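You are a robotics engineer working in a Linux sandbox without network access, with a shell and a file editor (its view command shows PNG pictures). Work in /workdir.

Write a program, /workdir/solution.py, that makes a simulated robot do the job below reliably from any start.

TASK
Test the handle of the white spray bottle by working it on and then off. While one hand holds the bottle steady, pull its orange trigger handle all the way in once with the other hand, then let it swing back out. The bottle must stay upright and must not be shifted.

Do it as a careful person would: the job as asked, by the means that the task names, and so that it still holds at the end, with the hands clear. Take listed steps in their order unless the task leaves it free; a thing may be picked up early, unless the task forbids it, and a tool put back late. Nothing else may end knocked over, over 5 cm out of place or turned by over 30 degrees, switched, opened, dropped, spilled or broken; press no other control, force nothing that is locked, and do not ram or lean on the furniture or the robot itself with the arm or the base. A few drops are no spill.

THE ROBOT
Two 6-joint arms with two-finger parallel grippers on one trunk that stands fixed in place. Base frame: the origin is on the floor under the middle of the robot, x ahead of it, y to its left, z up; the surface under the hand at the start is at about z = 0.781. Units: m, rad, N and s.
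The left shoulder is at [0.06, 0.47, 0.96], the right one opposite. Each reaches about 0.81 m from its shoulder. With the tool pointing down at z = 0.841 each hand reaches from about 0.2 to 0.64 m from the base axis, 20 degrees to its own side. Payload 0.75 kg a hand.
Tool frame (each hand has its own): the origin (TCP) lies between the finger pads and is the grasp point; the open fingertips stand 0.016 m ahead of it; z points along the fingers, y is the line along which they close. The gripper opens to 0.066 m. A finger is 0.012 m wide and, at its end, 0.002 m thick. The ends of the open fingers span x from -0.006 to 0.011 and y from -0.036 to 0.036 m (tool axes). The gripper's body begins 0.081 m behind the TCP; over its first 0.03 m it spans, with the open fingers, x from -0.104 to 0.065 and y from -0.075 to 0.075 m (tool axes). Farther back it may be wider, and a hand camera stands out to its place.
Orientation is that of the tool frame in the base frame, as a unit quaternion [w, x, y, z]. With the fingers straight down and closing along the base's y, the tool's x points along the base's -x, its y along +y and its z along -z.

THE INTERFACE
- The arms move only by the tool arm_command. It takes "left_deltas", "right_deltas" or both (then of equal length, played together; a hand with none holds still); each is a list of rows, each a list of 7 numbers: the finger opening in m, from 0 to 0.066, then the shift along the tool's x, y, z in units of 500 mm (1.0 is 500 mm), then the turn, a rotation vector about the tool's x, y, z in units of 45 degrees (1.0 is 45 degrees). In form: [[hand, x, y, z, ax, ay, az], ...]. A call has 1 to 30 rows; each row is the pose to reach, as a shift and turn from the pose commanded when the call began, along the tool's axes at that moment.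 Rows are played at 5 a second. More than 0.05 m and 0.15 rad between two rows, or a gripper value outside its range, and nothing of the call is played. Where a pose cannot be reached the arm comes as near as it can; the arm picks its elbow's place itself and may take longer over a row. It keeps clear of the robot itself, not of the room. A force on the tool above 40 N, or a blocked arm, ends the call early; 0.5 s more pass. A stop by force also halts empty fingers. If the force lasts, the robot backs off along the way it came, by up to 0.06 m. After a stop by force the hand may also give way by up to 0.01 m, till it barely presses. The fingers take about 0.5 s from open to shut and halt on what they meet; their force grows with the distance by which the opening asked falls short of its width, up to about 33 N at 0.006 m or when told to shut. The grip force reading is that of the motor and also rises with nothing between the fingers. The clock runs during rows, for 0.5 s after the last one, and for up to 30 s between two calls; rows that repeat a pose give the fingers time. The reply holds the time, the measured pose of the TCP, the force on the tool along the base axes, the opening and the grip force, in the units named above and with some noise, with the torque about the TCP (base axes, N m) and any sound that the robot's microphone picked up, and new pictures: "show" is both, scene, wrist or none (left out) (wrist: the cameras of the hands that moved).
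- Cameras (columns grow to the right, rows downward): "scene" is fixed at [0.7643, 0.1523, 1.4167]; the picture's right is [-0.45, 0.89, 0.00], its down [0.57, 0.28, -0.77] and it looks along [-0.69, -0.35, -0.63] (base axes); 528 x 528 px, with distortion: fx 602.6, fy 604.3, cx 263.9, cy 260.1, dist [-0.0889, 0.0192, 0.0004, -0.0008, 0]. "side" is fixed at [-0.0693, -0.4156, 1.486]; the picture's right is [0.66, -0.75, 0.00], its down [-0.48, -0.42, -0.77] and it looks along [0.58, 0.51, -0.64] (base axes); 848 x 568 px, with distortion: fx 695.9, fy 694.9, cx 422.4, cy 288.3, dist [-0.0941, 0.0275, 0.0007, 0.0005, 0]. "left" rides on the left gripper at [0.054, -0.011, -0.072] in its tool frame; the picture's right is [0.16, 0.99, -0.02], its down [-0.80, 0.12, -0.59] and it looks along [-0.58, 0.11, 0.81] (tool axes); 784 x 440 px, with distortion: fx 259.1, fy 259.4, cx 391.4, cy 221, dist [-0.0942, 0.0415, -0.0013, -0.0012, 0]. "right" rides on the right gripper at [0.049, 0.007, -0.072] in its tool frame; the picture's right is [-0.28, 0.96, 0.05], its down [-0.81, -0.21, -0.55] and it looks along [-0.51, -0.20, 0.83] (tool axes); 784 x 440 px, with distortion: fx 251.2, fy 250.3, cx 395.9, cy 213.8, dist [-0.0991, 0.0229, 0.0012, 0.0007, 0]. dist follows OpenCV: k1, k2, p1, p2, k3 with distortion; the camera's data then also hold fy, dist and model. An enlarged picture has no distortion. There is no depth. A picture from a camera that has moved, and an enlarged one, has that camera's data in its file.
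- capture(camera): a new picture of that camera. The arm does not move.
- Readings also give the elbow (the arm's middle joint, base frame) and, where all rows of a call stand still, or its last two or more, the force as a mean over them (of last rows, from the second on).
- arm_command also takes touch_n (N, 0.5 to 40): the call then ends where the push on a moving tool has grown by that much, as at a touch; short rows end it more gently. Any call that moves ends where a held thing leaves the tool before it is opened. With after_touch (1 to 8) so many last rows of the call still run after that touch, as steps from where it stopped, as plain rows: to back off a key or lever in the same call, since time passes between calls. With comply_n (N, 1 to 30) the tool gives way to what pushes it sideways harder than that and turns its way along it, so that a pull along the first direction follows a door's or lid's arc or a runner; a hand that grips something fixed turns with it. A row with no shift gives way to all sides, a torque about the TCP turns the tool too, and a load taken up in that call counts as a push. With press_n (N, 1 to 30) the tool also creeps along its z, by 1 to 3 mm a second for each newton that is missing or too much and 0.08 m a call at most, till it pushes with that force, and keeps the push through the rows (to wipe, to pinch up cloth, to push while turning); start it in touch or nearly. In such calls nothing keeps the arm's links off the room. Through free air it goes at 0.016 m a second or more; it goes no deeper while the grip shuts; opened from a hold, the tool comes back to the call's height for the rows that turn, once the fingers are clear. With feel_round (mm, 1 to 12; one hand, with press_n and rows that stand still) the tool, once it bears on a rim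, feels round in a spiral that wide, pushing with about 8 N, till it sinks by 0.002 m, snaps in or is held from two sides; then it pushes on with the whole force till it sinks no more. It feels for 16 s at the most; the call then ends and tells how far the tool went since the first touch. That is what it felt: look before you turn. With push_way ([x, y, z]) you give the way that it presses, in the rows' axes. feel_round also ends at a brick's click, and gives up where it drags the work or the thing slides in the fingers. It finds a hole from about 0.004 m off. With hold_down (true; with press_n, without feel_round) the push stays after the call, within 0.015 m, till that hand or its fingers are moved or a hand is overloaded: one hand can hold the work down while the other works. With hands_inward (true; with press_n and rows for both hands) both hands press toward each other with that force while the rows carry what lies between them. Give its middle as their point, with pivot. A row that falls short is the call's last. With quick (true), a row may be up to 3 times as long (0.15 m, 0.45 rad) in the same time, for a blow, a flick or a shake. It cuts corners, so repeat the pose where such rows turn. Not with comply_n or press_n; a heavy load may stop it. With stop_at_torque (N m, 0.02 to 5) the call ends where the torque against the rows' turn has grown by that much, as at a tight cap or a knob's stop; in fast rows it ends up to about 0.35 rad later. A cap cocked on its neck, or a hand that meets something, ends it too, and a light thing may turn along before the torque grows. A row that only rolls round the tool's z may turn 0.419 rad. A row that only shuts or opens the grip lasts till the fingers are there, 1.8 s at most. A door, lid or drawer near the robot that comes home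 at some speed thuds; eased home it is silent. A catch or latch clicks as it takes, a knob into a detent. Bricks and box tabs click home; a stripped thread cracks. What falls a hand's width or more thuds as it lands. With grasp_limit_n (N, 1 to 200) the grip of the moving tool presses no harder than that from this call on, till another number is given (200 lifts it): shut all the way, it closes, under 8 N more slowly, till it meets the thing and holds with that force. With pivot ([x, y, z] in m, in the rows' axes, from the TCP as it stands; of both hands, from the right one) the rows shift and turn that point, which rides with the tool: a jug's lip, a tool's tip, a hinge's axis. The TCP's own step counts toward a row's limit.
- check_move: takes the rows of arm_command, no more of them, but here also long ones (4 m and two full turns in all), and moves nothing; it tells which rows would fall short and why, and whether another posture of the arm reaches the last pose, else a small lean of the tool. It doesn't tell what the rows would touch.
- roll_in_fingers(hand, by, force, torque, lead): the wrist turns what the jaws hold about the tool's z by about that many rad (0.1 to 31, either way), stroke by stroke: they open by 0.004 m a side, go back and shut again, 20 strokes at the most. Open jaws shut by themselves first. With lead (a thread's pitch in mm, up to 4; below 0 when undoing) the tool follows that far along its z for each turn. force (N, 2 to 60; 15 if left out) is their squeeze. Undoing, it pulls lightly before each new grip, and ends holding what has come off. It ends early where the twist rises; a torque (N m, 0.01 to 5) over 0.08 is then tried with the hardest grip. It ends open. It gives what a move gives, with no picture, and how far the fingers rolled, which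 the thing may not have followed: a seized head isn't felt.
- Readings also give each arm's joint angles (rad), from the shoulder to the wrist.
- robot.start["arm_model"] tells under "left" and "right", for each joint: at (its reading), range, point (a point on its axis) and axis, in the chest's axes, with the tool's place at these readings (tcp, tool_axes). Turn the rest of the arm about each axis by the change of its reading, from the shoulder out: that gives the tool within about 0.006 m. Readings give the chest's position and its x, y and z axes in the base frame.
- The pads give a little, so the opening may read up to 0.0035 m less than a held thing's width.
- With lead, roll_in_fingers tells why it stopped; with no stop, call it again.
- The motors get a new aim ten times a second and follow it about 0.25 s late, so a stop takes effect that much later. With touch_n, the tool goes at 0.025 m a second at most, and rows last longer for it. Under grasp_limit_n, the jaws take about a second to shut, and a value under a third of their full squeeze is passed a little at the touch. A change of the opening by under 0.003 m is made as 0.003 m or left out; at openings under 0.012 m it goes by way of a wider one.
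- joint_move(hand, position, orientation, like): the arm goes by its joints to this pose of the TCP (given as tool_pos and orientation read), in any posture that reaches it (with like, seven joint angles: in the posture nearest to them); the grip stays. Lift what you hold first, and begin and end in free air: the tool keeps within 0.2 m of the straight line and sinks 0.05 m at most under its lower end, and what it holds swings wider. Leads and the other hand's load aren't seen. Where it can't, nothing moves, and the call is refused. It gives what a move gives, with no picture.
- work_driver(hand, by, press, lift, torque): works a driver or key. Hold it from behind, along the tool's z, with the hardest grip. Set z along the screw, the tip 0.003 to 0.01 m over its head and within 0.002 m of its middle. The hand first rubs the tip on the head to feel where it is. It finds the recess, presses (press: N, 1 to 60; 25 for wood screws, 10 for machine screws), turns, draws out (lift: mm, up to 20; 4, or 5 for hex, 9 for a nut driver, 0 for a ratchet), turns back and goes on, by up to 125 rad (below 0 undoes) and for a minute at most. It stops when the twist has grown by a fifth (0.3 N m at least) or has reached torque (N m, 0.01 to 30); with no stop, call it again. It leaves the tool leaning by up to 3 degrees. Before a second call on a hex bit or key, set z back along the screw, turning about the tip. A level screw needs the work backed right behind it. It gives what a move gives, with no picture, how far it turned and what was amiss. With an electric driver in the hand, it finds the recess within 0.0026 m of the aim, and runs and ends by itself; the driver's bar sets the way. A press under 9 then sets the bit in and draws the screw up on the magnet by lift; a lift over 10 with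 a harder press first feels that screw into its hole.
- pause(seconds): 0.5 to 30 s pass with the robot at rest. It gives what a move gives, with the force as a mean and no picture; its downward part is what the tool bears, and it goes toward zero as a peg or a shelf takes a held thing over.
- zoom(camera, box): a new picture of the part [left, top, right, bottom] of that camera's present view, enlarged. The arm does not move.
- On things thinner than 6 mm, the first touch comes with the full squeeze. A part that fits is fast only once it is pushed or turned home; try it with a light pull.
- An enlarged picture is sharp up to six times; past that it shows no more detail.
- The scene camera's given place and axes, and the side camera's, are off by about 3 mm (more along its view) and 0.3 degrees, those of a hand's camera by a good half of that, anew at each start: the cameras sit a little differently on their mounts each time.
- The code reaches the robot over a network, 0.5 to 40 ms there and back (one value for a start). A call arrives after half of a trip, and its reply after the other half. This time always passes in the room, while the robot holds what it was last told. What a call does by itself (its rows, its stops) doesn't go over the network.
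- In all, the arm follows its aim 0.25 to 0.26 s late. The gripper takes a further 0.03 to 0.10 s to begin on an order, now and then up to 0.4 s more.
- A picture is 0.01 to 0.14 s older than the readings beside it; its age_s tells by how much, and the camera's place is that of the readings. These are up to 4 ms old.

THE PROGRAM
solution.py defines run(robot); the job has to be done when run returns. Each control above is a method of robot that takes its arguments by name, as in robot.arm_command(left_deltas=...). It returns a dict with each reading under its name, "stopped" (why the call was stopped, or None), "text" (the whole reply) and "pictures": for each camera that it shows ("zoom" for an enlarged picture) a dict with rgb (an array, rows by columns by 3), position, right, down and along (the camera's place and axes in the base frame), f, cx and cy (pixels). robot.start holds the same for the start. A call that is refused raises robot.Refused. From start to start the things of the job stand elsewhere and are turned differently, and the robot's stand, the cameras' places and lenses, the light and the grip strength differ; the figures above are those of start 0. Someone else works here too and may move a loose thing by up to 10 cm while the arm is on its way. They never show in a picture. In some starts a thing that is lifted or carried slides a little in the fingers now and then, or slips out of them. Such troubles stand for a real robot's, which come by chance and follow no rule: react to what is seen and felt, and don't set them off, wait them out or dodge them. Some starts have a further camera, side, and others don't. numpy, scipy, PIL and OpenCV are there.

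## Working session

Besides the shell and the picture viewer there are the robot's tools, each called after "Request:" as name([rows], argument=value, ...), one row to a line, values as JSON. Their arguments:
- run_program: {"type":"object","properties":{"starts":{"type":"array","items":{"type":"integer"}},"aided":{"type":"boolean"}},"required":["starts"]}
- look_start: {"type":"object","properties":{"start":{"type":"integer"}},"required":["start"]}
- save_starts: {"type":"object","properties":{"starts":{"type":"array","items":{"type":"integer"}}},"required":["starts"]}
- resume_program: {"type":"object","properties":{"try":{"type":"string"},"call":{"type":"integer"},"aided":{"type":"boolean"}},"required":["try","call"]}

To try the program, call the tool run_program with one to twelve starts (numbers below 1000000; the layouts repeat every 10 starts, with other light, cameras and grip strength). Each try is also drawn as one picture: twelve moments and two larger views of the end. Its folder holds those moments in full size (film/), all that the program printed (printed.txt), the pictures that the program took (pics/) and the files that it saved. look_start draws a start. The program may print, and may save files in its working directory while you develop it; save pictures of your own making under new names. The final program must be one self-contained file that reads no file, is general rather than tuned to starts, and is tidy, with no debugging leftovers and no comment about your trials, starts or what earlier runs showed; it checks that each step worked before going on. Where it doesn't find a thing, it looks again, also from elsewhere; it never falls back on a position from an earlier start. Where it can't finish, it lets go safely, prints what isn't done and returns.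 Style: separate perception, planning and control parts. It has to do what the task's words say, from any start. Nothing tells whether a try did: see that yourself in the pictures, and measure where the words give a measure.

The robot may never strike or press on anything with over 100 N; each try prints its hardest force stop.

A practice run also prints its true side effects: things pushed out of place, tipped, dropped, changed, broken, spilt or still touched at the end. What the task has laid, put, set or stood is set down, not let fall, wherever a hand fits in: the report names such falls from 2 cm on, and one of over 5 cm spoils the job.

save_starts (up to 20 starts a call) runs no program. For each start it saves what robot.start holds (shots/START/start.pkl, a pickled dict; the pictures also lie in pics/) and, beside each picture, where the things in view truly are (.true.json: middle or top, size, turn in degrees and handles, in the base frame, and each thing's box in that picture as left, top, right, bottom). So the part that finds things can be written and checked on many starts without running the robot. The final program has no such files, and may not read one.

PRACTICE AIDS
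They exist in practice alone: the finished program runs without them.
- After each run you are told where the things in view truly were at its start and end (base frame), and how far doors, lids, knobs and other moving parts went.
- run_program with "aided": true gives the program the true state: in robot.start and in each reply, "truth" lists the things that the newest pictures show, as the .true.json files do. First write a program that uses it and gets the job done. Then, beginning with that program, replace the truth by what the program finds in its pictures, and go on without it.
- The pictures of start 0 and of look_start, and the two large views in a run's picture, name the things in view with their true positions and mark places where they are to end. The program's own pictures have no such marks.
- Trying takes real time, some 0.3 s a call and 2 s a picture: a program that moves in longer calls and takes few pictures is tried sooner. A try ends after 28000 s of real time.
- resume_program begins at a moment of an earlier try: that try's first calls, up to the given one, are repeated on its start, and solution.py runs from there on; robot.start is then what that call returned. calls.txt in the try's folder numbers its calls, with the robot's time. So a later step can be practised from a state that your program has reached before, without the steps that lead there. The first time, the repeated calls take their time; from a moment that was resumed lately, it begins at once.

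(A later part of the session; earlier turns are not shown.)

Request:
run_program(starts=[21300,32411,43522,54633,65744,76855,87966,98077,109188,210299], aided=false)

```text
start 21300: the program ran to its end; ended at 79 s after 42 calls; force stops 0; side effects: none; picture: runs/013_start21300/film.png
truly, at the start (base frame, m): craft cleaner bottle middle [0.365, -0.027, 0.893], turned -87.0 degrees; craft cleaner bottle trigger middle [0.364, 0.004, 0.961], turned to -0.0 degrees (shut 0.0, open 20.0); banding wheel plate middle [0.66, 0.091, 0.821], turned to 0.0 degrees (shut 0.0, open 360.0); craft dryer middle [0.642, 0.268, 0.81], turned -138.0 degrees; banding wheel middle [0.66, 0.091, 0.798], turned -47.0 degrees; craft dryer switch middle [0.683, 0.283, 0.829], slid to 0.0 (shut 0.0, open 0.012); bunny figurine middle [0.578, -0.246, 0.811], turned 87.0 degrees; large paint bottle cap middle [0.555, -0.471, 0.92], turned -115.0 degrees; lower palette sheet middle [0.613, -0.285, 0.781], its own corners [[0.498, -0.144, 0.783], [0.498, -0.409, 0.781], [0.722, -0.421, 0.781], [0.728, -0.141, 0.787]], 100% lying open
truly, at the end (base frame, m): craft cleaner bottle middle [0.364, -0.027, 0.893], turned -86.0 degrees; craft cleaner bottle trigger middle [0.362, 0.004, 0.961], turned to -0.0 degrees (shut 0.0, open 20.0); bunny figurine middle [0.578, -0.246, 0.811], turned 87.0 degrees; large paint bottle cap middle [0.555, -0.471, 0.92], turned -115.0 degrees; lower palette sheet middle [0.613, -0.285, 0.781], its own corners [[0.498, -0.144, 0.783], [0.498, -0.409, 0.781], [0.722, -0.421, 0.781], [0.728, -0.141, 0.787]], 100% lying open; upper palette sheet middle [0.617, -0.292, 0.782], its own corners [[0.497, -0.15, 0.783], [0.514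, -0.434, 0.787], [0.728, -0.435, 0.786], [0.726, -0.143, 0.787]], 100% lying open; bunny figurine middle [0.635, -0.308, 0.811], turned 88.0 degrees; large paint bottle middle [0.555, -0.471, 0.852], turned -115.0 degrees
truly, parts that move: craft cleaner bottle trigger turns from 0 (shut) to 20 (open) degrees: -0 at the start, -0 to 20 on the way, -0 at the end; banding wheel plate turns from 0 (shut) to 360 (open) degrees: 0 at the start, 0 to 0 on the way, 0 at the end; craft dryer switch slides from 0 (shut) to 12 (open) mm: 0 at the start, 0 to 0 on the way, 0 at the end
Done: the trigger was pulled in once and has swung back out.

start 32411: the program ran to its end; ended at 81 s after 41 calls; force stops 0; side effects: none; picture: runs/013_start32411/film.png
truly, at the start (base frame, m): craft cleaner bottle middle [0.498, -0.012, 0.886], turned -88.0 degrees; craft cleaner bottle trigger middle [0.497, 0.018, 0.954], turned to -0.0 degrees (shut 0.0, open 20.0); bunny figurine middle [0.652, -0.158, 0.804], turned 95.0 degrees; large paint bottle cap middle [0.661, -0.384, 0.913], turned -107.0 degrees; large paint bottle middle [0.661, -0.384, 0.845], turned -107.0 degrees; lower palette sheet middle [0.692, -0.192, 0.774], its own corners [[0.558, -0.069, 0.777], [0.596, -0.331, 0.775], [0.819, -0.311, 0.774], [0.785, -0.033, 0.78]], 100% lying open; upper palette sheet middle [0.697, -0.198, 0.775], its own corners [[0.557, -0.075, 0.777], [0.615, -0.354, 0.78], [0.827, -0.324, 0.779], [0.784, -0.035, 0.781]], 100% lying open; bunny figurine middle [0.717, -0.212, 0.804], turned 96.0 degrees
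truly, at the end (base frame, m): craft cleaner bottle middle [0.498, -0.013, 0.886], turned -88.0 degrees; craft cleaner bottle trigger middle [0.497, 0.018, 0.954], turned to -0.0 degrees (shut 0.0, open 20.0); large paint bottle cap middle [0.661, -0.384, 0.913], turned -107.0 degrees; bunny figurine middle [0.652, -0.158, 0.804], turned 95.0 degrees; large paint bottle middle [0.661, -0.384, 0.845], turned -107.0 degrees; bunny figurine middle [0.717, -0.212, 0.804], turned 96.0 degrees; lower palette sheet middle [0.692, -0.192, 0.774], its own corners [[0.558, -0.069, 0.777], [0.596, -0.331, 0.775], [0.819, -0.311, 0.774], [0.785, -0.033, 0.78]], 100% lying open; upper palette sheet middle [0.697, -0.198, 0.775], its own corners [[0.557, -0.075, 0.777], [0.615, -0.354, 0.78], [0.827, -0.324, 0.779], [0.784, -0.035, 0.781]], 100% lying open; banding wheel plate middle [0.674, 0.125, 0.814], turned to 0.0 degrees (shut 0.0, open 360.0)
truly, parts that move: craft cleaner bottle trigger turns from 0 (shut) to 20 (open) degrees: -0 at the start, -0 to 20 on the way, -0 at the end; banding wheel plate turns from 0 (shut) to 360 (open) degrees: 0 at the start, 0 to 0 on the way, 0 at the end; craft dryer switch slides from 0 (shut) to 12 (open) mm: 0 at the start, 0 to 0 on the way, 0 at the end
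Done: the trigger was pulled in once and has swung back out.

start 43522: the program ran to its end; ended at 75 s after 41 calls; force stops 0; side effects: none; picture: runs/013_start43522/film.png
truly, at the start (base frame, m): craft cleaner bottle middle [0.556, -0.014, 0.898], turned 133.0 degrees; craft cleaner bottle trigger middle [0.578, -0.037, 0.966], turned to -0.0 degrees (shut 0.0, open 20.0); banding wheel plate middle [0.647, 0.076, 0.826], turned to 0.0 degrees (shut 0.0, open 360.0); bunny figurine middle [0.685, -0.236, 0.816], turned 94.0 degrees; banding wheel middle [0.647, 0.076, 0.802], turned -34.0 degrees; large paint bottle cap middle [0.686, -0.462, 0.924], turned -109.0 degrees; lower palette sheet middle [0.724, -0.271, 0.786], its own corners [[0.593, -0.144, 0.788], [0.623, -0.407, 0.786], [0.847, -0.394, 0.786], [0.821, -0.115, 0.792]], 100% lying open
truly, at the end (base frame, m): craft cleaner bottle middle [0.556, -0.014, 0.898], turned 133.0 degrees; craft cleaner bottle trigger middle [0.577, -0.037, 0.966], turned to -0.0 degrees (shut 0.0, open 20.0); banding wheel plate middle [0.647, 0.076, 0.826], turned to 0.0 degrees (shut 0.0, open 360.0); banding wheel middle [0.647, 0.076, 0.802], turned -34.0 degrees; bunny figurine middle [0.685, -0.236, 0.816], turned 94.0 degrees; craft dryer middle [0.69, 0.282, 0.814], turned -131.0 degrees
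truly, parts that move: craft cleaner bottle trigger turns from 0 (shut) to 20 (open) degrees: -0 at the start, -0 to 20 on the way, -0 at the end; banding wheel plate turns from 0 (shut) to 360 (open) degrees: 0 at the start, 0 to 0 on the way, 0 at the end; craft dryer switch slides from 0 (shut) to 12 (open) mm: 0 at the start, 0 to 0 on the way, 0 at the end; glue gun trigger turns from 0 (shut) to 22 (open) degrees: -0 at the start, -0 to -0 on the way, -0 at the end; glue gun switch slides from 0 (shut) to 10 (open) mm: 0 at the start, 0 to 0 on the way, 0 at the end
Done: the trigger was pulled in once and has swung back out.

start 54633: the program ran to its end; ended at 85 s after 54 calls; force stops 0; side effects: none; picture: runs/013_start54633/film.png
truly, at the start (base frame, m): craft cleaner bottle middle [0.526, -0.002, 0.888], turned 22.0 degrees; craft cleaner bottle trigger middle [0.497, -0.014, 0.956], turned to -0.0 degrees (shut 0.0, open 20.0)
truly, at the end (base frame, m): craft cleaner bottle middle [0.524, -0.002, 0.888], turned 22.0 degrees; craft cleaner bottle trigger middle [0.496, -0.014, 0.956], turned to -0.0 degrees (shut 0.0, open 20.0)
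truly, parts that move: craft cleaner bottle trigger turns from 0 (shut) to 20 (open) degrees: -0 at the start, -0 to 20 on the way, -0 at the end; banding wheel plate turns from 0 (shut) to 360 (open) degrees: 0 at the start, 0 to 0 on the way, 0 at the end; craft dryer switch slides from 0 (shut) to 12 (open) mm: 0 at the start, 0 to 0 on the way, 0 at the end
Done: the trigger was pulled in once and has swung back out.

start 65744: the program ran to its end; ended at 75 s after 41 calls; force stops 0; side effects: none; picture: runs/013_start65744/film.png
truly, at the start (base frame, m): craft cleaner bottle middle [0.549, 0.005, 0.885], turned -150.0 degrees; craft cleaner bottle trigger middle [0.575, 0.02, 0.953], turned to -0.0 degrees (shut 0.0, open 20.0); banding wheel plate middle [0.694, 0.123, 0.813], turned to 0.0 degrees (shut 0.0, open 360.0); banding wheel middle [0.694, 0.123, 0.789], turned -127.0 degrees
truly, at the end (base frame, m): craft cleaner bottle middle [0.548, 0.005, 0.885], turned -150.0 degrees; craft cleaner bottle trigger middle [0.575, 0.02, 0.953], turned to -0.0 degrees (shut 0.0, open 20.0); banding wheel plate middle [0.694, 0.123, 0.813], turned to 0.0 degrees (shut 0.0, open 360.0); banding wheel middle [0.694, 0.123, 0.789], turned -127.0 degrees
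truly, parts that move: craft cleaner bottle trigger turns from 0 (shut) to 20 (open) degrees: -0 at the start, -0 to 20 on the way, -0 at the end; banding wheel plate turns from 0 (shut) to 360 (open) degrees: 0 at the start, 0 to 0 on the way, 0 at the end; craft dryer switch slides from 0 (shut) to 12 (open) mm: 0 at the start, 0 to 0 on the way, 0 at the end
Done: the trigger was pulled in once and has swung back out.

start 76855: the program ran to its end; ended at 81 s after 41 calls; force stops 0; side effects: none; picture: runs/013_start76855/film.png
truly, at the start (base frame, m): craft cleaner bottle middle [0.47, 0.009, 0.897], turned -13.0 degrees; craft cleaner bottle trigger middle [0.44, 0.016, 0.965], turned to -0.0 degrees (shut 0.0, open 20.0)
truly, at the end (base frame, m): craft cleaner bottle middle [0.469, 0.011, 0.897], turned -14.0 degrees; craft cleaner bottle trigger middle [0.439, 0.019, 0.965], turned to -0.0 degrees (shut 0.0, open 20.0); large paint bottle cap middle [0.643, -0.328, 0.923], turned -107.0 degrees; bunny figurine middle [0.635, -0.102, 0.814], turned 95.0 degrees; large paint bottle middle [0.643, -0.328, 0.856], turned -107.0 degrees; bunny figurine middle [0.7, -0.156, 0.814], turned 96.0 degrees; lower palette sheet middle [0.675, -0.136, 0.785], its own corners [[0.541, -0.012, 0.787], [0.579, -0.275, 0.785], [0.802, -0.255, 0.785], [0.769, 0.023, 0.791]], 100% lying open; upper palette sheet middle [0.68, -0.142, 0.786], its own corners [[0.541, -0.018, 0.787], [0.598, -0.297, 0.791], [0.81, -0.268, 0.79], [0.767, 0.021, 0.791]], 100% lying open
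truly, parts that move: craft cleaner bottle trigger turns from 0 (shut) to 20 (open) degrees: -0 at the start, -0 to 20 on the way, -0 at the end; banding wheel plate turns from 0 (shut) to 360 (open) degrees: 0 at the start, 0 to 0 on the way, 0 at the end
Done: the trigger was pulled in once and has swung back out.

start 87966: the program ran to its end; ended at 75 s after 41 calls; force stops 0; side effects: none; picture: runs/013_start87966/film.png
truly, at the start (base frame, m): craft cleaner bottle middle [0.366, -0.041, 0.885], turned 128.0 degrees; craft cleaner bottle trigger middle [0.385, -0.065, 0.953], turned to -0.0 degrees (shut 0.0, open 20.0); banding wheel plate middle [0.622, 0.204, 0.813], turned to 0.0 degrees (shut 0.0, open 360.0); banding wheel middle [0.622, 0.204, 0.79], turned -142.0 degrees; large paint bottle cap middle [0.602, -0.397, 0.912], turned -110.0 degrees; bunny figurine middle [0.605, -0.172, 0.803], turned 93.0 degrees; large paint bottle middle [0.602, -0.397, 0.844], turned -110.0 degrees
truly, at the end (base frame, m): craft cleaner bottle middle [0.365, -0.042, 0.885], turned 128.0 degrees; craft cleaner bottle trigger middle [0.384, -0.066, 0.953], turned to -0.0 degrees (shut 0.0, open 20.0)
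truly, parts that move: craft cleaner bottle trigger turns from 0 (shut) to 20 (open) degrees: -0 at the start, -0 to 20 on the way, -0 at the end; banding wheel plate turns from 0 (shut) to 360 (open) degrees: 0 at the start, 0 to 0 on the way, 0 at the end
Done: the trigger was pulled in once and has swung back out.

start 98077: the program ran to its end; ended at 82 s after 41 calls; force stops 0; side effects: none; picture: runs/013_start98077/film.png
truly, at the start (base frame, m): craft cleaner bottle middle [0.529, 0.004, 0.891], turned 93.0 degrees; craft cleaner bottle trigger middle [0.531, -0.026, 0.958], turned to -0.0 degrees (shut 0.0, open 20.0); banding wheel plate middle [0.646, 0.103, 0.819], turned to 0.0 degrees (shut 0.0, open 360.0); banding wheel middle [0.646, 0.103, 0.795], turned -94.0 degrees; craft dryer middle [0.64, 0.337, 0.807], turned -129.0 degrees; bunny figurine middle [0.651, -0.181, 0.808], turned 96.0 degrees; craft dryer switch middle [0.678, 0.357, 0.827], slid to 0.0 (shut 0.0, open 0.012); lower palette sheet middle [0.691, -0.215, 0.779], its own corners [[0.556, -0.092, 0.781], [0.595, -0.354, 0.779], [0.818, -0.334, 0.778], [0.784, -0.056, 0.785]], 100% lying open; upper palette sheet middle [0.695, -0.221, 0.78], its own corners [[0.556, -0.098, 0.781], [0.614, -0.377, 0.785], [0.826, -0.347, 0.784], [0.782, -0.058, 0.785]], 100% lying open; bunny figurine middle [0.715, -0.235, 0.808], turned 97.0 degrees
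truly, at the end (base frame, m): craft cleaner bottle middle [0.528, 0.004, 0.891], turned 92.0 degrees; craft cleaner bottle trigger middle [0.53, -0.027, 0.958], turned to -0.0 degrees (shut 0.0, open 20.0); banding wheel plate middle [0.646, 0.103, 0.819], turned to 0.0 degrees (shut 0.0, open 360.0); bunny figurine middle [0.651, -0.181, 0.808], turned 96.0 degrees; round wooden base middle [0.822, 0.066, 0.784], turned -88.0 degrees
truly, parts that move: craft cleaner bottle trigger turns from 0 (shut) to 20 (open) degrees: -0 at the start, -0 to 20 on the way, -0 at the end; banding wheel plate turns from 0 (shut) to 360 (open) degrees: 0 at the start, 0 to 0 on the way, 0 at the end; craft dryer switch slides from 0 (shut) to 12 (open) mm: 0 at the start, 0 to 0 on the way, 0 at the end; glue gun switch slides from 0 (shut) to 10 (open) mm: 0 at the start, 0 to 0 on the way, 0 at the end; glue gun trigger turns from 0 (shut) to 22 (open) degrees: -0 at the start, -0 to -0 on the way, -0 at the end
Done: the trigger was pulled in once and has swung back out.

start 109188: the program ran to its end; ended at 74 s after 41 calls; force stops 0; side effects: none; picture: runs/013_start109188/film.png
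truly, at the start (base frame, m): craft cleaner bottle middle [0.493, -0.018, 0.883], turned 57.0 degrees; craft cleaner bottle trigger middle [0.476, -0.044, 0.951], turned to -0.0 degrees (shut 0.0, open 20.0); bunny figurine middle [0.767, -0.198, 0.801], turned 91.0 degrees
truly, at the end (base frame, m): craft cleaner bottle middle [0.492, -0.019, 0.883], turned 58.0 degrees; craft cleaner bottle trigger middle [0.476, -0.045, 0.951], turned to -0.0 degrees (shut 0.0, open 20.0)
truly, parts that move: craft cleaner bottle trigger turns from 0 (shut) to 20 (open) degrees: -0 at the start, -0 to 20 on the way, -0 at the end; banding wheel plate turns from 0 (shut) to 360 (open) degrees: 0 at the start, 0 to 0 on the way, 0 at the end
Done: the trigger was pulled in once and has swung back out.

start 210299: the program ran to its end; ended at 74 s after 41 calls; force stops 0; side effects: none; picture: runs/013_start210299/film.png
truly, at the start (base frame, m): craft cleaner bottle middle [0.49, -0.011, 0.893], turned 70.0 degrees; craft cleaner bottle trigger middle [0.479, -0.039, 0.961], turned to -0.0 degrees (shut 0.0, open 20.0); bunny figurine middle [0.623, -0.176, 0.811], turned 85.0 degrees; banding wheel plate middle [0.599, 0.152, 0.821], turned to 0.0 degrees (shut 0.0, open 360.0); lower palette sheet middle [0.656, -0.216, 0.781], its own corners [[0.547, -0.07, 0.784], [0.536, -0.335, 0.782], [0.758, -0.357, 0.781], [0.777, -0.077, 0.787]], 100% lying open; large paint bottle cap middle [0.589, -0.399, 0.92], turned -118.0 degrees; upper palette sheet middle [0.659, -0.224, 0.782], its own corners [[0.545, -0.076, 0.783], [0.55, -0.361, 0.787], [0.764, -0.371, 0.786], [0.775, -0.079, 0.788]], 100% lying open; banding wheel middle [0.599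, 0.152, 0.798], turned -98.0 degrees; bunny figurine middle [0.676, -0.24, 0.811], turned 86.0 degrees; large paint bottle middle [0.589, -0.399, 0.852], turned -118.0 degrees
truly, at the end (base frame, m): craft cleaner bottle middle [0.488, -0.011, 0.893], turned 69.0 degrees; craft cleaner bottle trigger middle [0.478, -0.039, 0.961], turned to -0.0 degrees (shut 0.0, open 20.0); large paint bottle cap middle [0.589, -0.399, 0.92], turned -118.0 degrees; bunny figurine middle [0.623, -0.176, 0.811], turned 85.0 degrees; banding wheel plate middle [0.599, 0.152, 0.821], turned to 0.0 degrees (shut 0.0, open 360.0); lower palette sheet middle [0.656, -0.216, 0.781], its own corners [[0.547, -0.07, 0.784], [0.536, -0.335, 0.782], [0.758, -0.357, 0.781], [0.777, -0.077, 0.787]], 100% lying open; large paint bottle middle [0.589, -0.399, 0.852], turned -118.0 degrees; bunny figurine middle [0.676, -0.24, 0.811], turned 86.0 degrees; upper palette sheet middle [0.659, -0.224, 0.782], its own corners [[0.545, -0.076, 0.783], [0.55, -0.361, 0.787], [0.764, -0.371, 0.786], [0.775, -0.079, 0.788]], 100% lying open; banding wheel middle [0.599, 0.152, 0.798], turned -98.0 degrees
truly, parts that move: craft cleaner bottle trigger turns from 0 (shut) to 20 (open) degrees: -0 at the start, -0 to 20 on the way, -0 at the end; banding wheel plate turns from 0 (shut) to 360 (open) degrees: 0 at the start, 0 to 0 on the way, 0 at the end; craft dryer switch slides from 0 (shut) to 12 (open) mm: 0 at the start, 0 to 0 on the way, 0 at the end
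Done: the trigger was pulled in once and has swung back out.
```

```bash
cd /workdir && sed -n 318,690p solution.py
```

```text
    def placed(x):
        return pose(position=x[:3]) @ turn_about(x[3:], about) @ prior

    sigma, change = np.array(sigma), guess @ inv(prior)
    x = np.r_[carry(change, about) - about, rotvec(change)]
    for reach_mm in (7, 7, 5, 4, 3, 3, 2, 2, 1.5, 1.5):
        points, pixels, normal, part = view.edges(model, placed(x))
        if len(points) < 20:
            return Fit(guess, view.eye)
        per_mm, normal, colour = np.linalg.norm(normal, axis=1), unit(normal), model.colour[part]
        radius = max(3.0, np.round(reach_mm * np.median(per_mm)))
        offset, weight = match_edges(view, pixels, normal, colour, radius)
        weight *= (colour > WHITE) | (reach_mm <= 4)
        nudged = [view.project(carry(placed(x + 1e-5 * axis), points)) for axis in np.eye(6)]
        slopes = ((nudged - pixels) * normal).sum(axis=2).T / 1e-5
        noise, step = np.maximum(0.5, 0.3 * per_mm), np.zeros(6)
        for soft in np.geomspace(radius, radius / 4, 5):
            w = weight / (1 + ((offset - slopes @ step) / soft) ** 2) ** 2 / (3 * noise) ** 2
            step = np.linalg.solve(slopes.T @ (slopes * w[:, None]) + np.diag(sigma ** -2),
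                                   slopes.T @ (w * offset) - x / sigma ** 2)
        x = x + step
    found = (weight > 0.2) & (abs(offset - slopes @ step) < 2.5 * noise)
    in_view = found | (view.sample(np.array([pixels - 3 * normal, pixels + 3 * normal]))[..., 5].max(axis=0) < 0.5)
    shares = [(found & kind).sum() / max((in_view & kind).sum(), 50) for kind in (colour == ORANGE, colour != ORANGE)]
    return Fit(placed(x), view.eye, *shares, support=found.sum() - 0.4 * in_view.sum(),
               shows_top=(in_view & (colour == ORANGE)).sum() >= 50)


def upright_guesses(view, model, collars, reach_mm):
    """Upright poses with the collar near one of these points, best first."""
    guesses = [slide_outline(view, model, pose(rot(yaw * UP), collar - COLLAR), reach_mm)
               for collar in collars for yaw in np.radians(np.arange(0, 360, 20))]
    return [place for score, place in sorted(guesses, key=lambda guess: -guess[0]) if score > 5]


def orange_spots(view):
    """Where the largest orange patches would be if they were the collar of a bottle within reach."""
    _, _, stats, middles = cv2.connectedComponentsWithStats((view.marks[..., 1] > 0.75).astype(np.uint8))
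    spots = []
    for area, middle in zip(stats[1:, cv2.CC_STAT_AREA], middles[1:]):
        ray = view.ray(middle)
        distance = (ROUGH_SURFACE_Z + COLLAR[2] - view.eye[2]) / (ray[2] - 1e-9)
        spot, area_mm = view.eye + distance * ray, area * (1000 * distance / view.focal[0]) ** 2
        if distance > 0.1 and 80 < area_mm < 4000 and 0.15 < spot[0] < 0.85 and abs(spot[1]) < 0.45:
            spots.append((area_mm, spot))
    return [spot for _, spot in sorted(spots, key=lambda entry: -entry[0])[:5]]


def fit_upright(view, model, guesses, tilt=0.007):
    """The best good fit from these guesses, or None."""
    fits = [fit_outline(view, model, guess, guess, carry(guess, COLLAR), [0.03] * 3 + [tilt, tilt, 0.4])
            for guess in guesses]
    return max((fit for fit in fits if fit.good), key=lambda fit: fit.support, default=None)


def combine(fits):
    """One upright bottle from the fits of one or more cameras; views that cross also give its size."""
    rows, values = [[0, 0, 0, 1 / 0.015]], [1 / 0.015]
    for fit in fits:
        rows += list(np.column_stack([np.eye(3), fit.eye - carry(fit.place, COLLAR)]) / 0.004)
        values += list(fit.eye / 0.004)
    *collar, scale = np.linalg.lstsq(np.array(rows), np.array(values), rcond=None)[0]
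    nozzle = sum(fit.place[:3, 0] * max(fit.support, 1) for fit in fits)
    return Bottle(pose(rot(np.arctan2(nozzle[1], nozzle[0]) * UP), collar - scale * COLLAR), BottleModel(scale))


class FixedCameras:
    """Finds the bottle with the cameras in the room."""

    def __init__(self, robot):
        self.robot = robot
        self.model = BottleModel()
        self.views = {name: View(picture) for name, picture in robot.start["pictures"].items() if name not in SIDES}

    def close_up(self, camera, place):
        """An enlarged view of the bottle's place, or None if the camera doesn't cover it."""
        view, middle = self.views[camera], carry(place, [0, 0, 0.12])
        half = 0.135 * view.focal[0] / np.linalg.norm(middle - view.eye)
        corners = np.clip(view.project([middle]) + [[-half], [half]], 0, view.size).astype(int)
        if np.any(corners[1] - corners[0] < half):
            return None
        return View(self.robot.zoom(camera=camera, box=corners.ravel().tolist())["pictures"]["zoom"])

    def look_at(self, place):
        """The bottle, if it stands upright near this place."""
        fits = []
        for camera in self.views:
            view = self.close_up(camera, place)
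            if view is not None:
                guesses = upright_guesses(view, self.model, [carry(place, COLLAR)], 24)
                fits.append(fit_upright(view, self.model, guesses[:3]))
        fits = sorted(filter(None, fits), key=lambda fit: -fit.support)
        agreeing = [fit for fit in fits if np.all(np.less(apart(fit.place, fits[0].place), (0.07, 0.2)))]
        return combine(agreeing) if fits else None

    def search(self):
        """The bottle, wherever it stands; None if no camera shows it."""
        for camera in self.views:
            view = View(self.robot.capture(camera=camera)["pictures"][camera])
            for guess in upright_guesses(view, self.model, orange_spots(view), 21)[:1]:
                bottle = self.look_at(guess)
                if bottle:
                    return bottle
        return None


class HandCamera:
    """Tells where a hand truly is against the bottle."""

    def __init__(self, side, start):
        self.side = side
        self.mount_error = None
        self.forget()
        self.view(start)

    def forget(self):
        self.bias = np.eye(4)  # the true tool frame within the frame that is read
        self.tracking = False

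    def tool(self, reply):
        return read_pose(reply, self.side) @ self.bias

    def view(self, reply):
        """The reply's picture from the camera's true place; the first one with clear fingertips gauges the mount."""
        view = View(reply["pictures"][self.side], on_hand=True)
        view.frame = inv(read_pose(reply, self.side)) @ view.frame
        if self.mount_error is None and reply[self.side + "_width"] > OPEN - 0.0015:
            self.mount_error = self.fingertip_offset(view)
        if self.mount_error is not None:
            view.frame[:3, 3] -= self.mount_error
        view.frame = self.tool(reply) @ view.frame
        return view

    @staticmethod
    def fingertip_offset(view):
        """How far the open fingertips seem to lie off their place in the tool frame; None if they aren't clear."""
        share = np.linspace(0.1, 0.9, 10)[:, None]
        runs = [(tip[k], tip[k + 1] - tip[k], side) for side in (1, -1) for tip in [FINGERTIP * [1, side, 1]]
                for k in (0, 1, 3)]
        points = np.vstack([first + share * run for first, run, _ in runs])
        tangents = np.repeat([run * side for _, run, side in runs], len(share), axis=0)
        shift = np.zeros(3)
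        for radius in (20, 14, 8, 4, 4):
            pixels = view.project(points + shift)
            normal = unit(view.project(points + shift + 0.01 * tangents) - pixels)[:, ::-1] * [1, -1]
            offsets = np.arange(-radius, radius + 0.1, 0.5)
            grey = view.sample(pixels[:, None] + offsets[:, None] * normal[:, None])[..., :3].mean(axis=2)
            rise = grey[:, 2:] - grey[:, :-2]
            offset, clear = offsets[1:-1][rise.argmax(axis=1)], rise.max(axis=1) > 6
            nudged = [view.project(points + shift + 1e-4 * axis) for axis in np.eye(3)]
            slopes, step = ((nudged - pixels) * normal).sum(axis=2).T / 1e-4, np.zeros(3)
            for soft in np.geomspace(radius, 1, 5):
                w = clear / (1 + ((offset - slopes @ step) / soft) ** 2) ** 2
                step = np.linalg.solve(slopes.T @ (slopes * w[:, None]) + np.eye(3) / 0.002 ** 2,
                                       slopes.T @ (w * offset) - shift / 0.002 ** 2)
            shift += step
        return shift if np.mean(clear & (abs(offset) < 1.1)) > 0.75 and np.linalg.norm(shift) < 0.008 else None

    def sight(self, reply, bottle, leeway=1.0):
        """Updates the bias from the reply's picture; gives the tool's pose in the bottle's frame."""
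        view, tool = self.view(reply), self.tool(reply)
        reach_mm, shift, turn = leeway * np.array([15, 0.004, 0.02]) if self.tracking else (60, 0.012, 0.06)
        _, guess = slide_outline(view, bottle.model, bottle.place, reach_mm)
        fit = fit_outline(view, bottle.model, guess, bottle.place, tool[:3, 3], [shift] * 3 + [turn] * 3)
        seen = inv(fit.place) @ tool
        good = fit.good_up_close if self.tracking else fit.good
        if not good or np.any(np.greater(apart(tool, bottle.place @ seen), (4.5 * shift, 4.5 * turn))):
            raise Trouble(f"the {self.side} hand's camera doesn't show the bottle where it should be")
        self.bias = inv(read_pose(reply, self.side)) @ bottle.place @ seen
        self.tracking = True
        return seen

    def search(self, reply):
        """The bottle, roughly, from a picture taken from above; None if it isn't in it."""
        view, model = self.view(reply), BottleModel()
        fit = fit_upright(view, model, upright_guesses(view, model, orange_spots(view), 21)[:4], tilt=0.07)
        return combine([fit]) if fit else None

    def trigger_swing(self, reply, bottle, expected):
        """How far the trigger is in, by the reply's picture; None if that doesn't show."""
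        try:
            self.sight(reply, Bottle(bottle.place, BottleModel(bottle.model.scale, expected)))
        except Trouble:
            return None
        view, swings, scores = self.view(reply), np.radians(np.arange(-6, 28, 2.0)), []
        for swing in swings:
            model = BottleModel(bottle.model.scale, swing)
            _, pixels, normal, part = view.edges(model, bottle.place)
            inner, outer = view.sample(np.array([pixels - normal, pixels + normal]))
            on_trigger = np.isin(part, [model.names.index(name) for name in TRIGGER])
            scores.append((inner - outer)[on_trigger, 4].sum())
        if max(scores) < 10:
            return None
        return np.average(swings, weights=np.clip(np.array(scores) - 0.8 * max(scores), 0, None))


# ---------------------------------------------------------------------------------------------------------
# Planning
# ---------------------------------------------------------------------------------------------------------

# The room that a hand takes up, as boxes in the tool frame: x from, x to, half width, z from, z to.
HAND_BOXES = [(-0.015, 0.02, 0.045, -0.045, 0.016), (-0.03, 0.03, 0.06, -0.081, -0.045),
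              (-0.036, 0.036, 0.075, -0.11, -0.081), (-0.104, -0.036, 0.025, -0.14, -0.097),
              (0.036, 0.07, 0.03, -0.095, -0.06), (-0.035, 0.035, 0.035, -0.22, -0.11)]
HAND = np.vstack([list(product(np.linspace(x0, x1, 4), np.linspace(-y, y, 6), np.linspace(z0, z1, 3)))
                  for x0, x1, y, z0, z1 in HAND_BOXES])
DECK_AHEAD, DECK_BELOW = 0.12, 0.127  # front edge and top of the robot's own deck, from a shoulder
PAD = np.array([0.0033, 0.0, 0.004])  # between the middles of the finger pads, in the tool frame
# Ways to hold the body: pitch in degrees, height, how far the pads stay short of its middle, and cost. From the front,
# the hand's bracket has to clear the nozzle. The last ways are for a bottle that stands close to the deck.
HOLDS_FROM_BEHIND = [(18, 0.074, 0.005, 0.0), (12, 0.074, 0.005, 0.15), (26, 0.08, 0.016, 5.0)]
HOLDS_FROM_FRONT = [(12, 0.074, 0.005, 0.15), (12, 0.081, 0.004, 5.0)]
PINCH_POINT = np.array([0.015, 0.0, 0.1515])  # midway between the back of the neck and the trigger's face
TRAVEL_HEIGHT = 0.36  # over the bottle's foot
# Stations on the way in: distance back, height over the grasp, and the miss allowed along the tool's x, y and z.
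HOLD_STATIONS = [(0.14, 0.07, None), (0.09, 0.03, (0.015, 0.015, 0.015)), (0.062, 0.014, (0.007, 0.004, 0.007)),
                 (0.03, 0.007, (0.007, 0.003, 0.006)), (0.0, 0.0, (0.006, 0.0018, 0.005))]
PULL_STATIONS = [(0.13, 0.04, None), (0.07, 0.018, (0.015, 0.015, 0.015)), (0.042, 0.01, (0.006, 0.004, 0.006)),
                 (0.025, 0.005, (0.005, 0.002, 0.004)), (0.012, 0.002, (0.0045, 0.002, 0.004)),
                 (0.0, 0.0, (0.003, 0.002, 0.003))]


def tool_axes(heading, pitch):
    """The tool pointing along a heading, pitched down from level, with its jaws level."""
    level = np.array([[0.0, 0, 1], [0, 1, 0], [-1, 0, 0]])
    return Rotation.from_euler("ZY", [heading, pitch]).as_matrix() @ level


class Kinematics:
    """One arm's joints and tool pose in the base frame."""

    def __init__(self, start, side):
        model = start["arm_model"][side]
        chest = pose(np.array(start["chest axes"]).T, start["chest position"])
        self.at = np.array(model["at"])
        self.low, self.high = np.array(model["range"]).T
        self.point = carry(chest, model["point"])
        self.axis = np.array(model["axis"]) @ chest[:3, :3].T
        self.tool = chest @ pose(Rotation.from_matrix(np.array(model["tool_axes"]).T).as_matrix(), model["tcp"])
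        self.shoulder, elbow, wrist = self.point[[1, 3, 5]]
        self.upper, self.fore = np.linalg.norm(elbow - self.shoulder), np.linalg.norm(wrist - elbow)
        self.wrist = carry(inv(self.tool), wrist)

    def chain(self, joints):
        frame = np.eye(4)
        for axis, point, angle in zip(self.axis, self.point, joints - self.at):
            frame = frame @ turn_about(axis * angle, point)
        return frame

    def forward(self, joints):
        return self.chain(joints) @ self.tool

    def spare_reach(self, target):
        return self.upper + self.fore - np.linalg.norm(carry(target, self.wrist) - self.shoulder)

    def triangle(self, wrist):
        """Bearing and lift of the upper arm, and the elbow's inner angle, for a place of the wrist."""
        span = wrist - self.shoulder
        reach = np.clip(np.linalg.norm(span), 0.05, self.upper + self.fore - 1e-4)
        lift = np.arccos((self.upper ** 2 + reach ** 2 - self.fore ** 2) / (2 * self.upper * reach))
        bend = np.arccos((self.upper ** 2 + self.fore ** 2 - reach ** 2) / (2 * self.upper * self.fore))
        return np.array([np.arctan2(span[1], span[0]), np.arcsin(unit(span)[2]) + lift, bend])

    def inverse(self, target, like=np.zeros(7)):
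        """The joints for a tool pose, with the wrist in the posture nearest to like."""
        joints = self.at.copy()
        change = self.triangle(carry(target, self.wrist)) - self.triangle(self.point[5])
        joints[[0, 1, 3]] += change * [self.axis[0, 2], -1, -1]
        straight = rot(-self.axis[5] * self.at[5])
        rest = (inv(self.chain(joints)) @ target @ inv(self.tool))[:3, :3] @ straight.T
        basis = np.column_stack([self.axis[4], self.axis[5], np.cross(self.axis[4], self.axis[5])])
        roll, pitch, spin = Rotation.from_matrix(basis.T @ rest @ basis).as_euler("XYX")
        sense = np.sign(self.axis[4] @ straight @ self.axis[6])
        postures = [np.r_[joints[:4], wrap(self.at[4] + a), b, wrap(self.at[6] + sense * c)]
                    for a, b, c in ((roll, pitch, spin), (roll + np.pi, -pitch, spin + np.pi))]
        return min(postures, key=lambda posture: abs(posture - like)[[4, 6]].sum())

    def strain(self, target):
        """A cost that grows near full stretch and near a straight wrist; infinite out of reach."""
        joints, spare = self.inverse(target), self.spare_reach(target)
        if spare < 0.006 or np.any(joints < self.low) or np.any(joints > self.high):
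            return np.inf
        return 6 * ramp(spare, 0.05, 0.0) ** 2 + 4 * ramp(abs(joints[5]), 0.5, 0.0) ** 2


@dataclass
class Approach:
    """One hand's way to the bottle; the grasp is the tool's pose in the bottle's frame."""
    side: str
    kinematics: Kinematics
    grasp: np.ndarray
    stations: list

    def station(self, place, back, up):
        """The tool's pose back from the grasp and above it; higher where the robot's deck is in the way."""
        frame = place @ self.grasp
        frame[:3, 3] += up * UP - back * unit(frame[:3, 2] * [1, 1, 0])
        frame[2, 3] += self.deck_lift(frame)
        return frame

    def deck_lift(self, frame):
        points = carry(frame, HAND) - self.kinematics.shoulder
        floor = 0.025 - DECK_BELOW - 2 * np.maximum(points[:, 0] - DECK_AHEAD - 0.015, 0)
        return max(0.0, (floor - points[:, 2]).max())

    def outside(self, place):
        return self.station(place, *self.stations[0][:2])

    def overhead(self, place):
        return self.station(place, self.stations[0][0], TRAVEL_HEIGHT - self.grasp[2, 3])

    def cost(self, place):
        grasp = place @ self.grasp
        if self.deck_lift(grasp) > 0 or self.kinematics.spare_reach(self.overhead(place)) < 0.005:
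            return np.inf
        return self.kinematics.strain(grasp) + 0.3 * self.kinematics.strain(self.outside(place))


def hold_options(side, kinematics, bottle, heading):
    """Grasps across the body's flat sides, from about this heading in the bottle's frame, with their costs."""
    ways = HOLDS_FROM_BEHIND if np.cos(heading) > 0 else HOLDS_FROM_FRONT
    for skew, (pitch, height, short, cost) in product((0, -7, 7, -14, 14), ways):
        axes = tool_axes(heading + np.radians(skew), np.radians(pitch))
        grasp = pose(axes, bottle.model.scale * height * UP - axes @ (PAD + [0, 0, short]))
        approach = Approach(side, kinematics, grasp, HOLD_STATIONS)
        yield approach.cost(bottle.place) + (skew / 7) ** 2 + cost, approach


def pull_options(side, kinematics, bottle, heading):
    """Pinches across neck and trigger, from about this heading in the bottle's frame, with their costs."""
    for skew, pitch in product((0, -8, 8, -16, 16), (12, 5, 19)):
        axes = tool_axes(heading + np.radians(skew), np.radians(pitch))
        grasp = pose(axes, bottle.model.scale * PINCH_POINT - axes @ PAD)
        approach = Approach(side, kinematics, grasp, PULL_STATIONS)
        yield approach.cost(bottle.place) + (skew / 14) ** 2 + ((pitch - 12) / 14) ** 2, approach


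def hand_gap(first, second):
    return cKDTree(carry(first, HAND)).query(carry(second, HAND))[0].min()


def plan_approaches(kinematics, bottle, tried=()):
    """Chooses which hand holds and which pulls, and from where; ways that were tried in vain count as worse.

    The hands stand about square to each other.
    """
    best, choice = np.inf, None
    for (holder, puller), heading in product((SIDES, SIDES[::-1]), (0, np.pi)):
        square = heading + (np.pi / 2 if holder == "left" else -np.pi / 2)
        for (hold_cost, hold), (pull_cost, pull) in product(hold_options(holder, kinematics[holder], bottle, heading),
                                                            pull_options(puller, kinematics[puller], bottle, square)):
            between = bottle.place[:3, :3] @ (hold.grasp[:3, 2] + pull.grasp[:3, 2])
            cost = hold_cost + pull_cost + 2 * np.arctan2(between[1], between[0]) ** 2
            if cost < best:
                gap = hand_gap(hold.grasp, pull.grasp)
                repeats = sum(np.allclose(way.grasp, old.grasp, atol=0.004) for way in (hold, pull) for old in tried)
                cost += 5 * ramp(gap, 0.045, 0.0) ** 2 + 0.5 * repeats
                if gap > 0.012 and cost < best:
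                    best, choice = cost, (hold, pull)
    if choice is None:
        raise Trouble("the hands can't both reach the bottle where it stands")
    return choice


def parking_pose(kinematics, ahead=0.24, inward=0.17):
    """Tool down, high up and well to the arm's own side."""
    shoulder = kinematics.shoulder
    return pose(tool_axes(0, np.pi / 2), shoulder + [ahead, -inward * np.sign(shoulder[1]), 0.19])


def lookout_poses(kinematics):
    """High poses from which the hand's camera overlooks the table, and which free other views."""
    inward = -np.sign(kinematics.shoulder[1])
```

```bash
cd /workdir && cat runs/013_start54633/calls.txt | cut -c1-220; echo; cat runs/013_start54633/printed.txt; ls runs/013_start54633 runs/013_start54633/pics | head -100
```

```text
1 0.3 s capture
2 0.8 s zoom
3 1.3 s zoom
4 4.0 s arm_command
5 5.1 s joint_move
6 7.2 s arm_command
7 8.5 s joint_move
8 10.9 s joint_move
9 14.6 s joint_move
10 14.6 s zoom
11 14.9 s zoom
12 15.3 s capture
13 15.7 s zoom
14 16.1 s zoom
15 16.4 s capture
16 18.3 s joint_move
17 18.3 s zoom
18 18.6 s zoom
19 19.0 s capture
20 19.4 s zoom
21 19.8 s zoom
22 20.1 s capture
23 24.4 s joint_move
24 24.4 s zoom
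25 24.9 s zoom
26 26.4 s arm_command
27 27.6 s arm_command
28 30.5 s arm_command
29 33.0 s arm_command
30 35.5 s arm_command
31 37.7 s arm_command
32 40.4 s arm_command
33 43.3 s arm_command
34 45.6 s arm_command
35 47.7 s arm_command
36 49.5 s arm_command
37 51.4 s arm_command
38 54.8 s arm_command
39 57.5 s arm_command
40 59.0 s arm_command
41 59.7 s arm_command
42 64.7 s arm_command
43 68.5 s joint_move
44 69.8 s arm_command
45 70.5 s arm_command
46 75.7 s arm_command
47 77.1 s joint_move
48 77.1 s zoom
49 77.5 s zoom
50 80.1 s joint_move
51 83.7 s joint_move
52 83.7 s capture
53 84.4 s zoom
54 85.0 s zoom

Done: the trigger was pulled in once and has swung back out.
runs/013_start54633:
calls.txt
film
film.png
pics
printed.txt
solution.py

runs/013_start54633/pics:
000_left.json
000_left.png
000_right.json
000_right.png
000_scene.json
000_scene.png
000_side.json
000_side.png
001_scene.json
001_scene.png
002_zoom.json
002_zoom.png
003_zoom.json
003_zoom.png
012_zoom.json
012_zoom.png
013_zoom.json
013_zoom.png
014_scene.json
014_scene.png
015_zoom.json
015_zoom.png
016_zoom.json
016_zoom.png
017_side.json
017_side.png
019_zoom.json
019_zoom.png
020_zoom.json
020_zoom.png
021_scene.json
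021_scene.png
022_zoom.json
022_zoom.png
023_zoom.json
023_zoom.png
024_side.json
024_side.png
027_zoom.json
027_zoom.png
028_zoom.json
028_zoom.png
029_left.json
029_left.png
030_right.json
030_right.png
031_right.json
031_right.png
033_right.json
033_right.png
034_right.json
034_right.png
035_right.json
035_right.png
038_left.json
038_left.png
040_left.json
040_left.png
041_left.json
041_left.png
042_left.json
042_left.png
044_left.json
044_left.png
045_left.json
045_left.png
047_left.json
047_left.png
059_zoom.json
059_zoom.png
060_zoom.json
060_zoom.png
064_scene.json
064_scene.png
065_zoom.json
065_zoom.png
066_zoom.json
066_zoom.png
```

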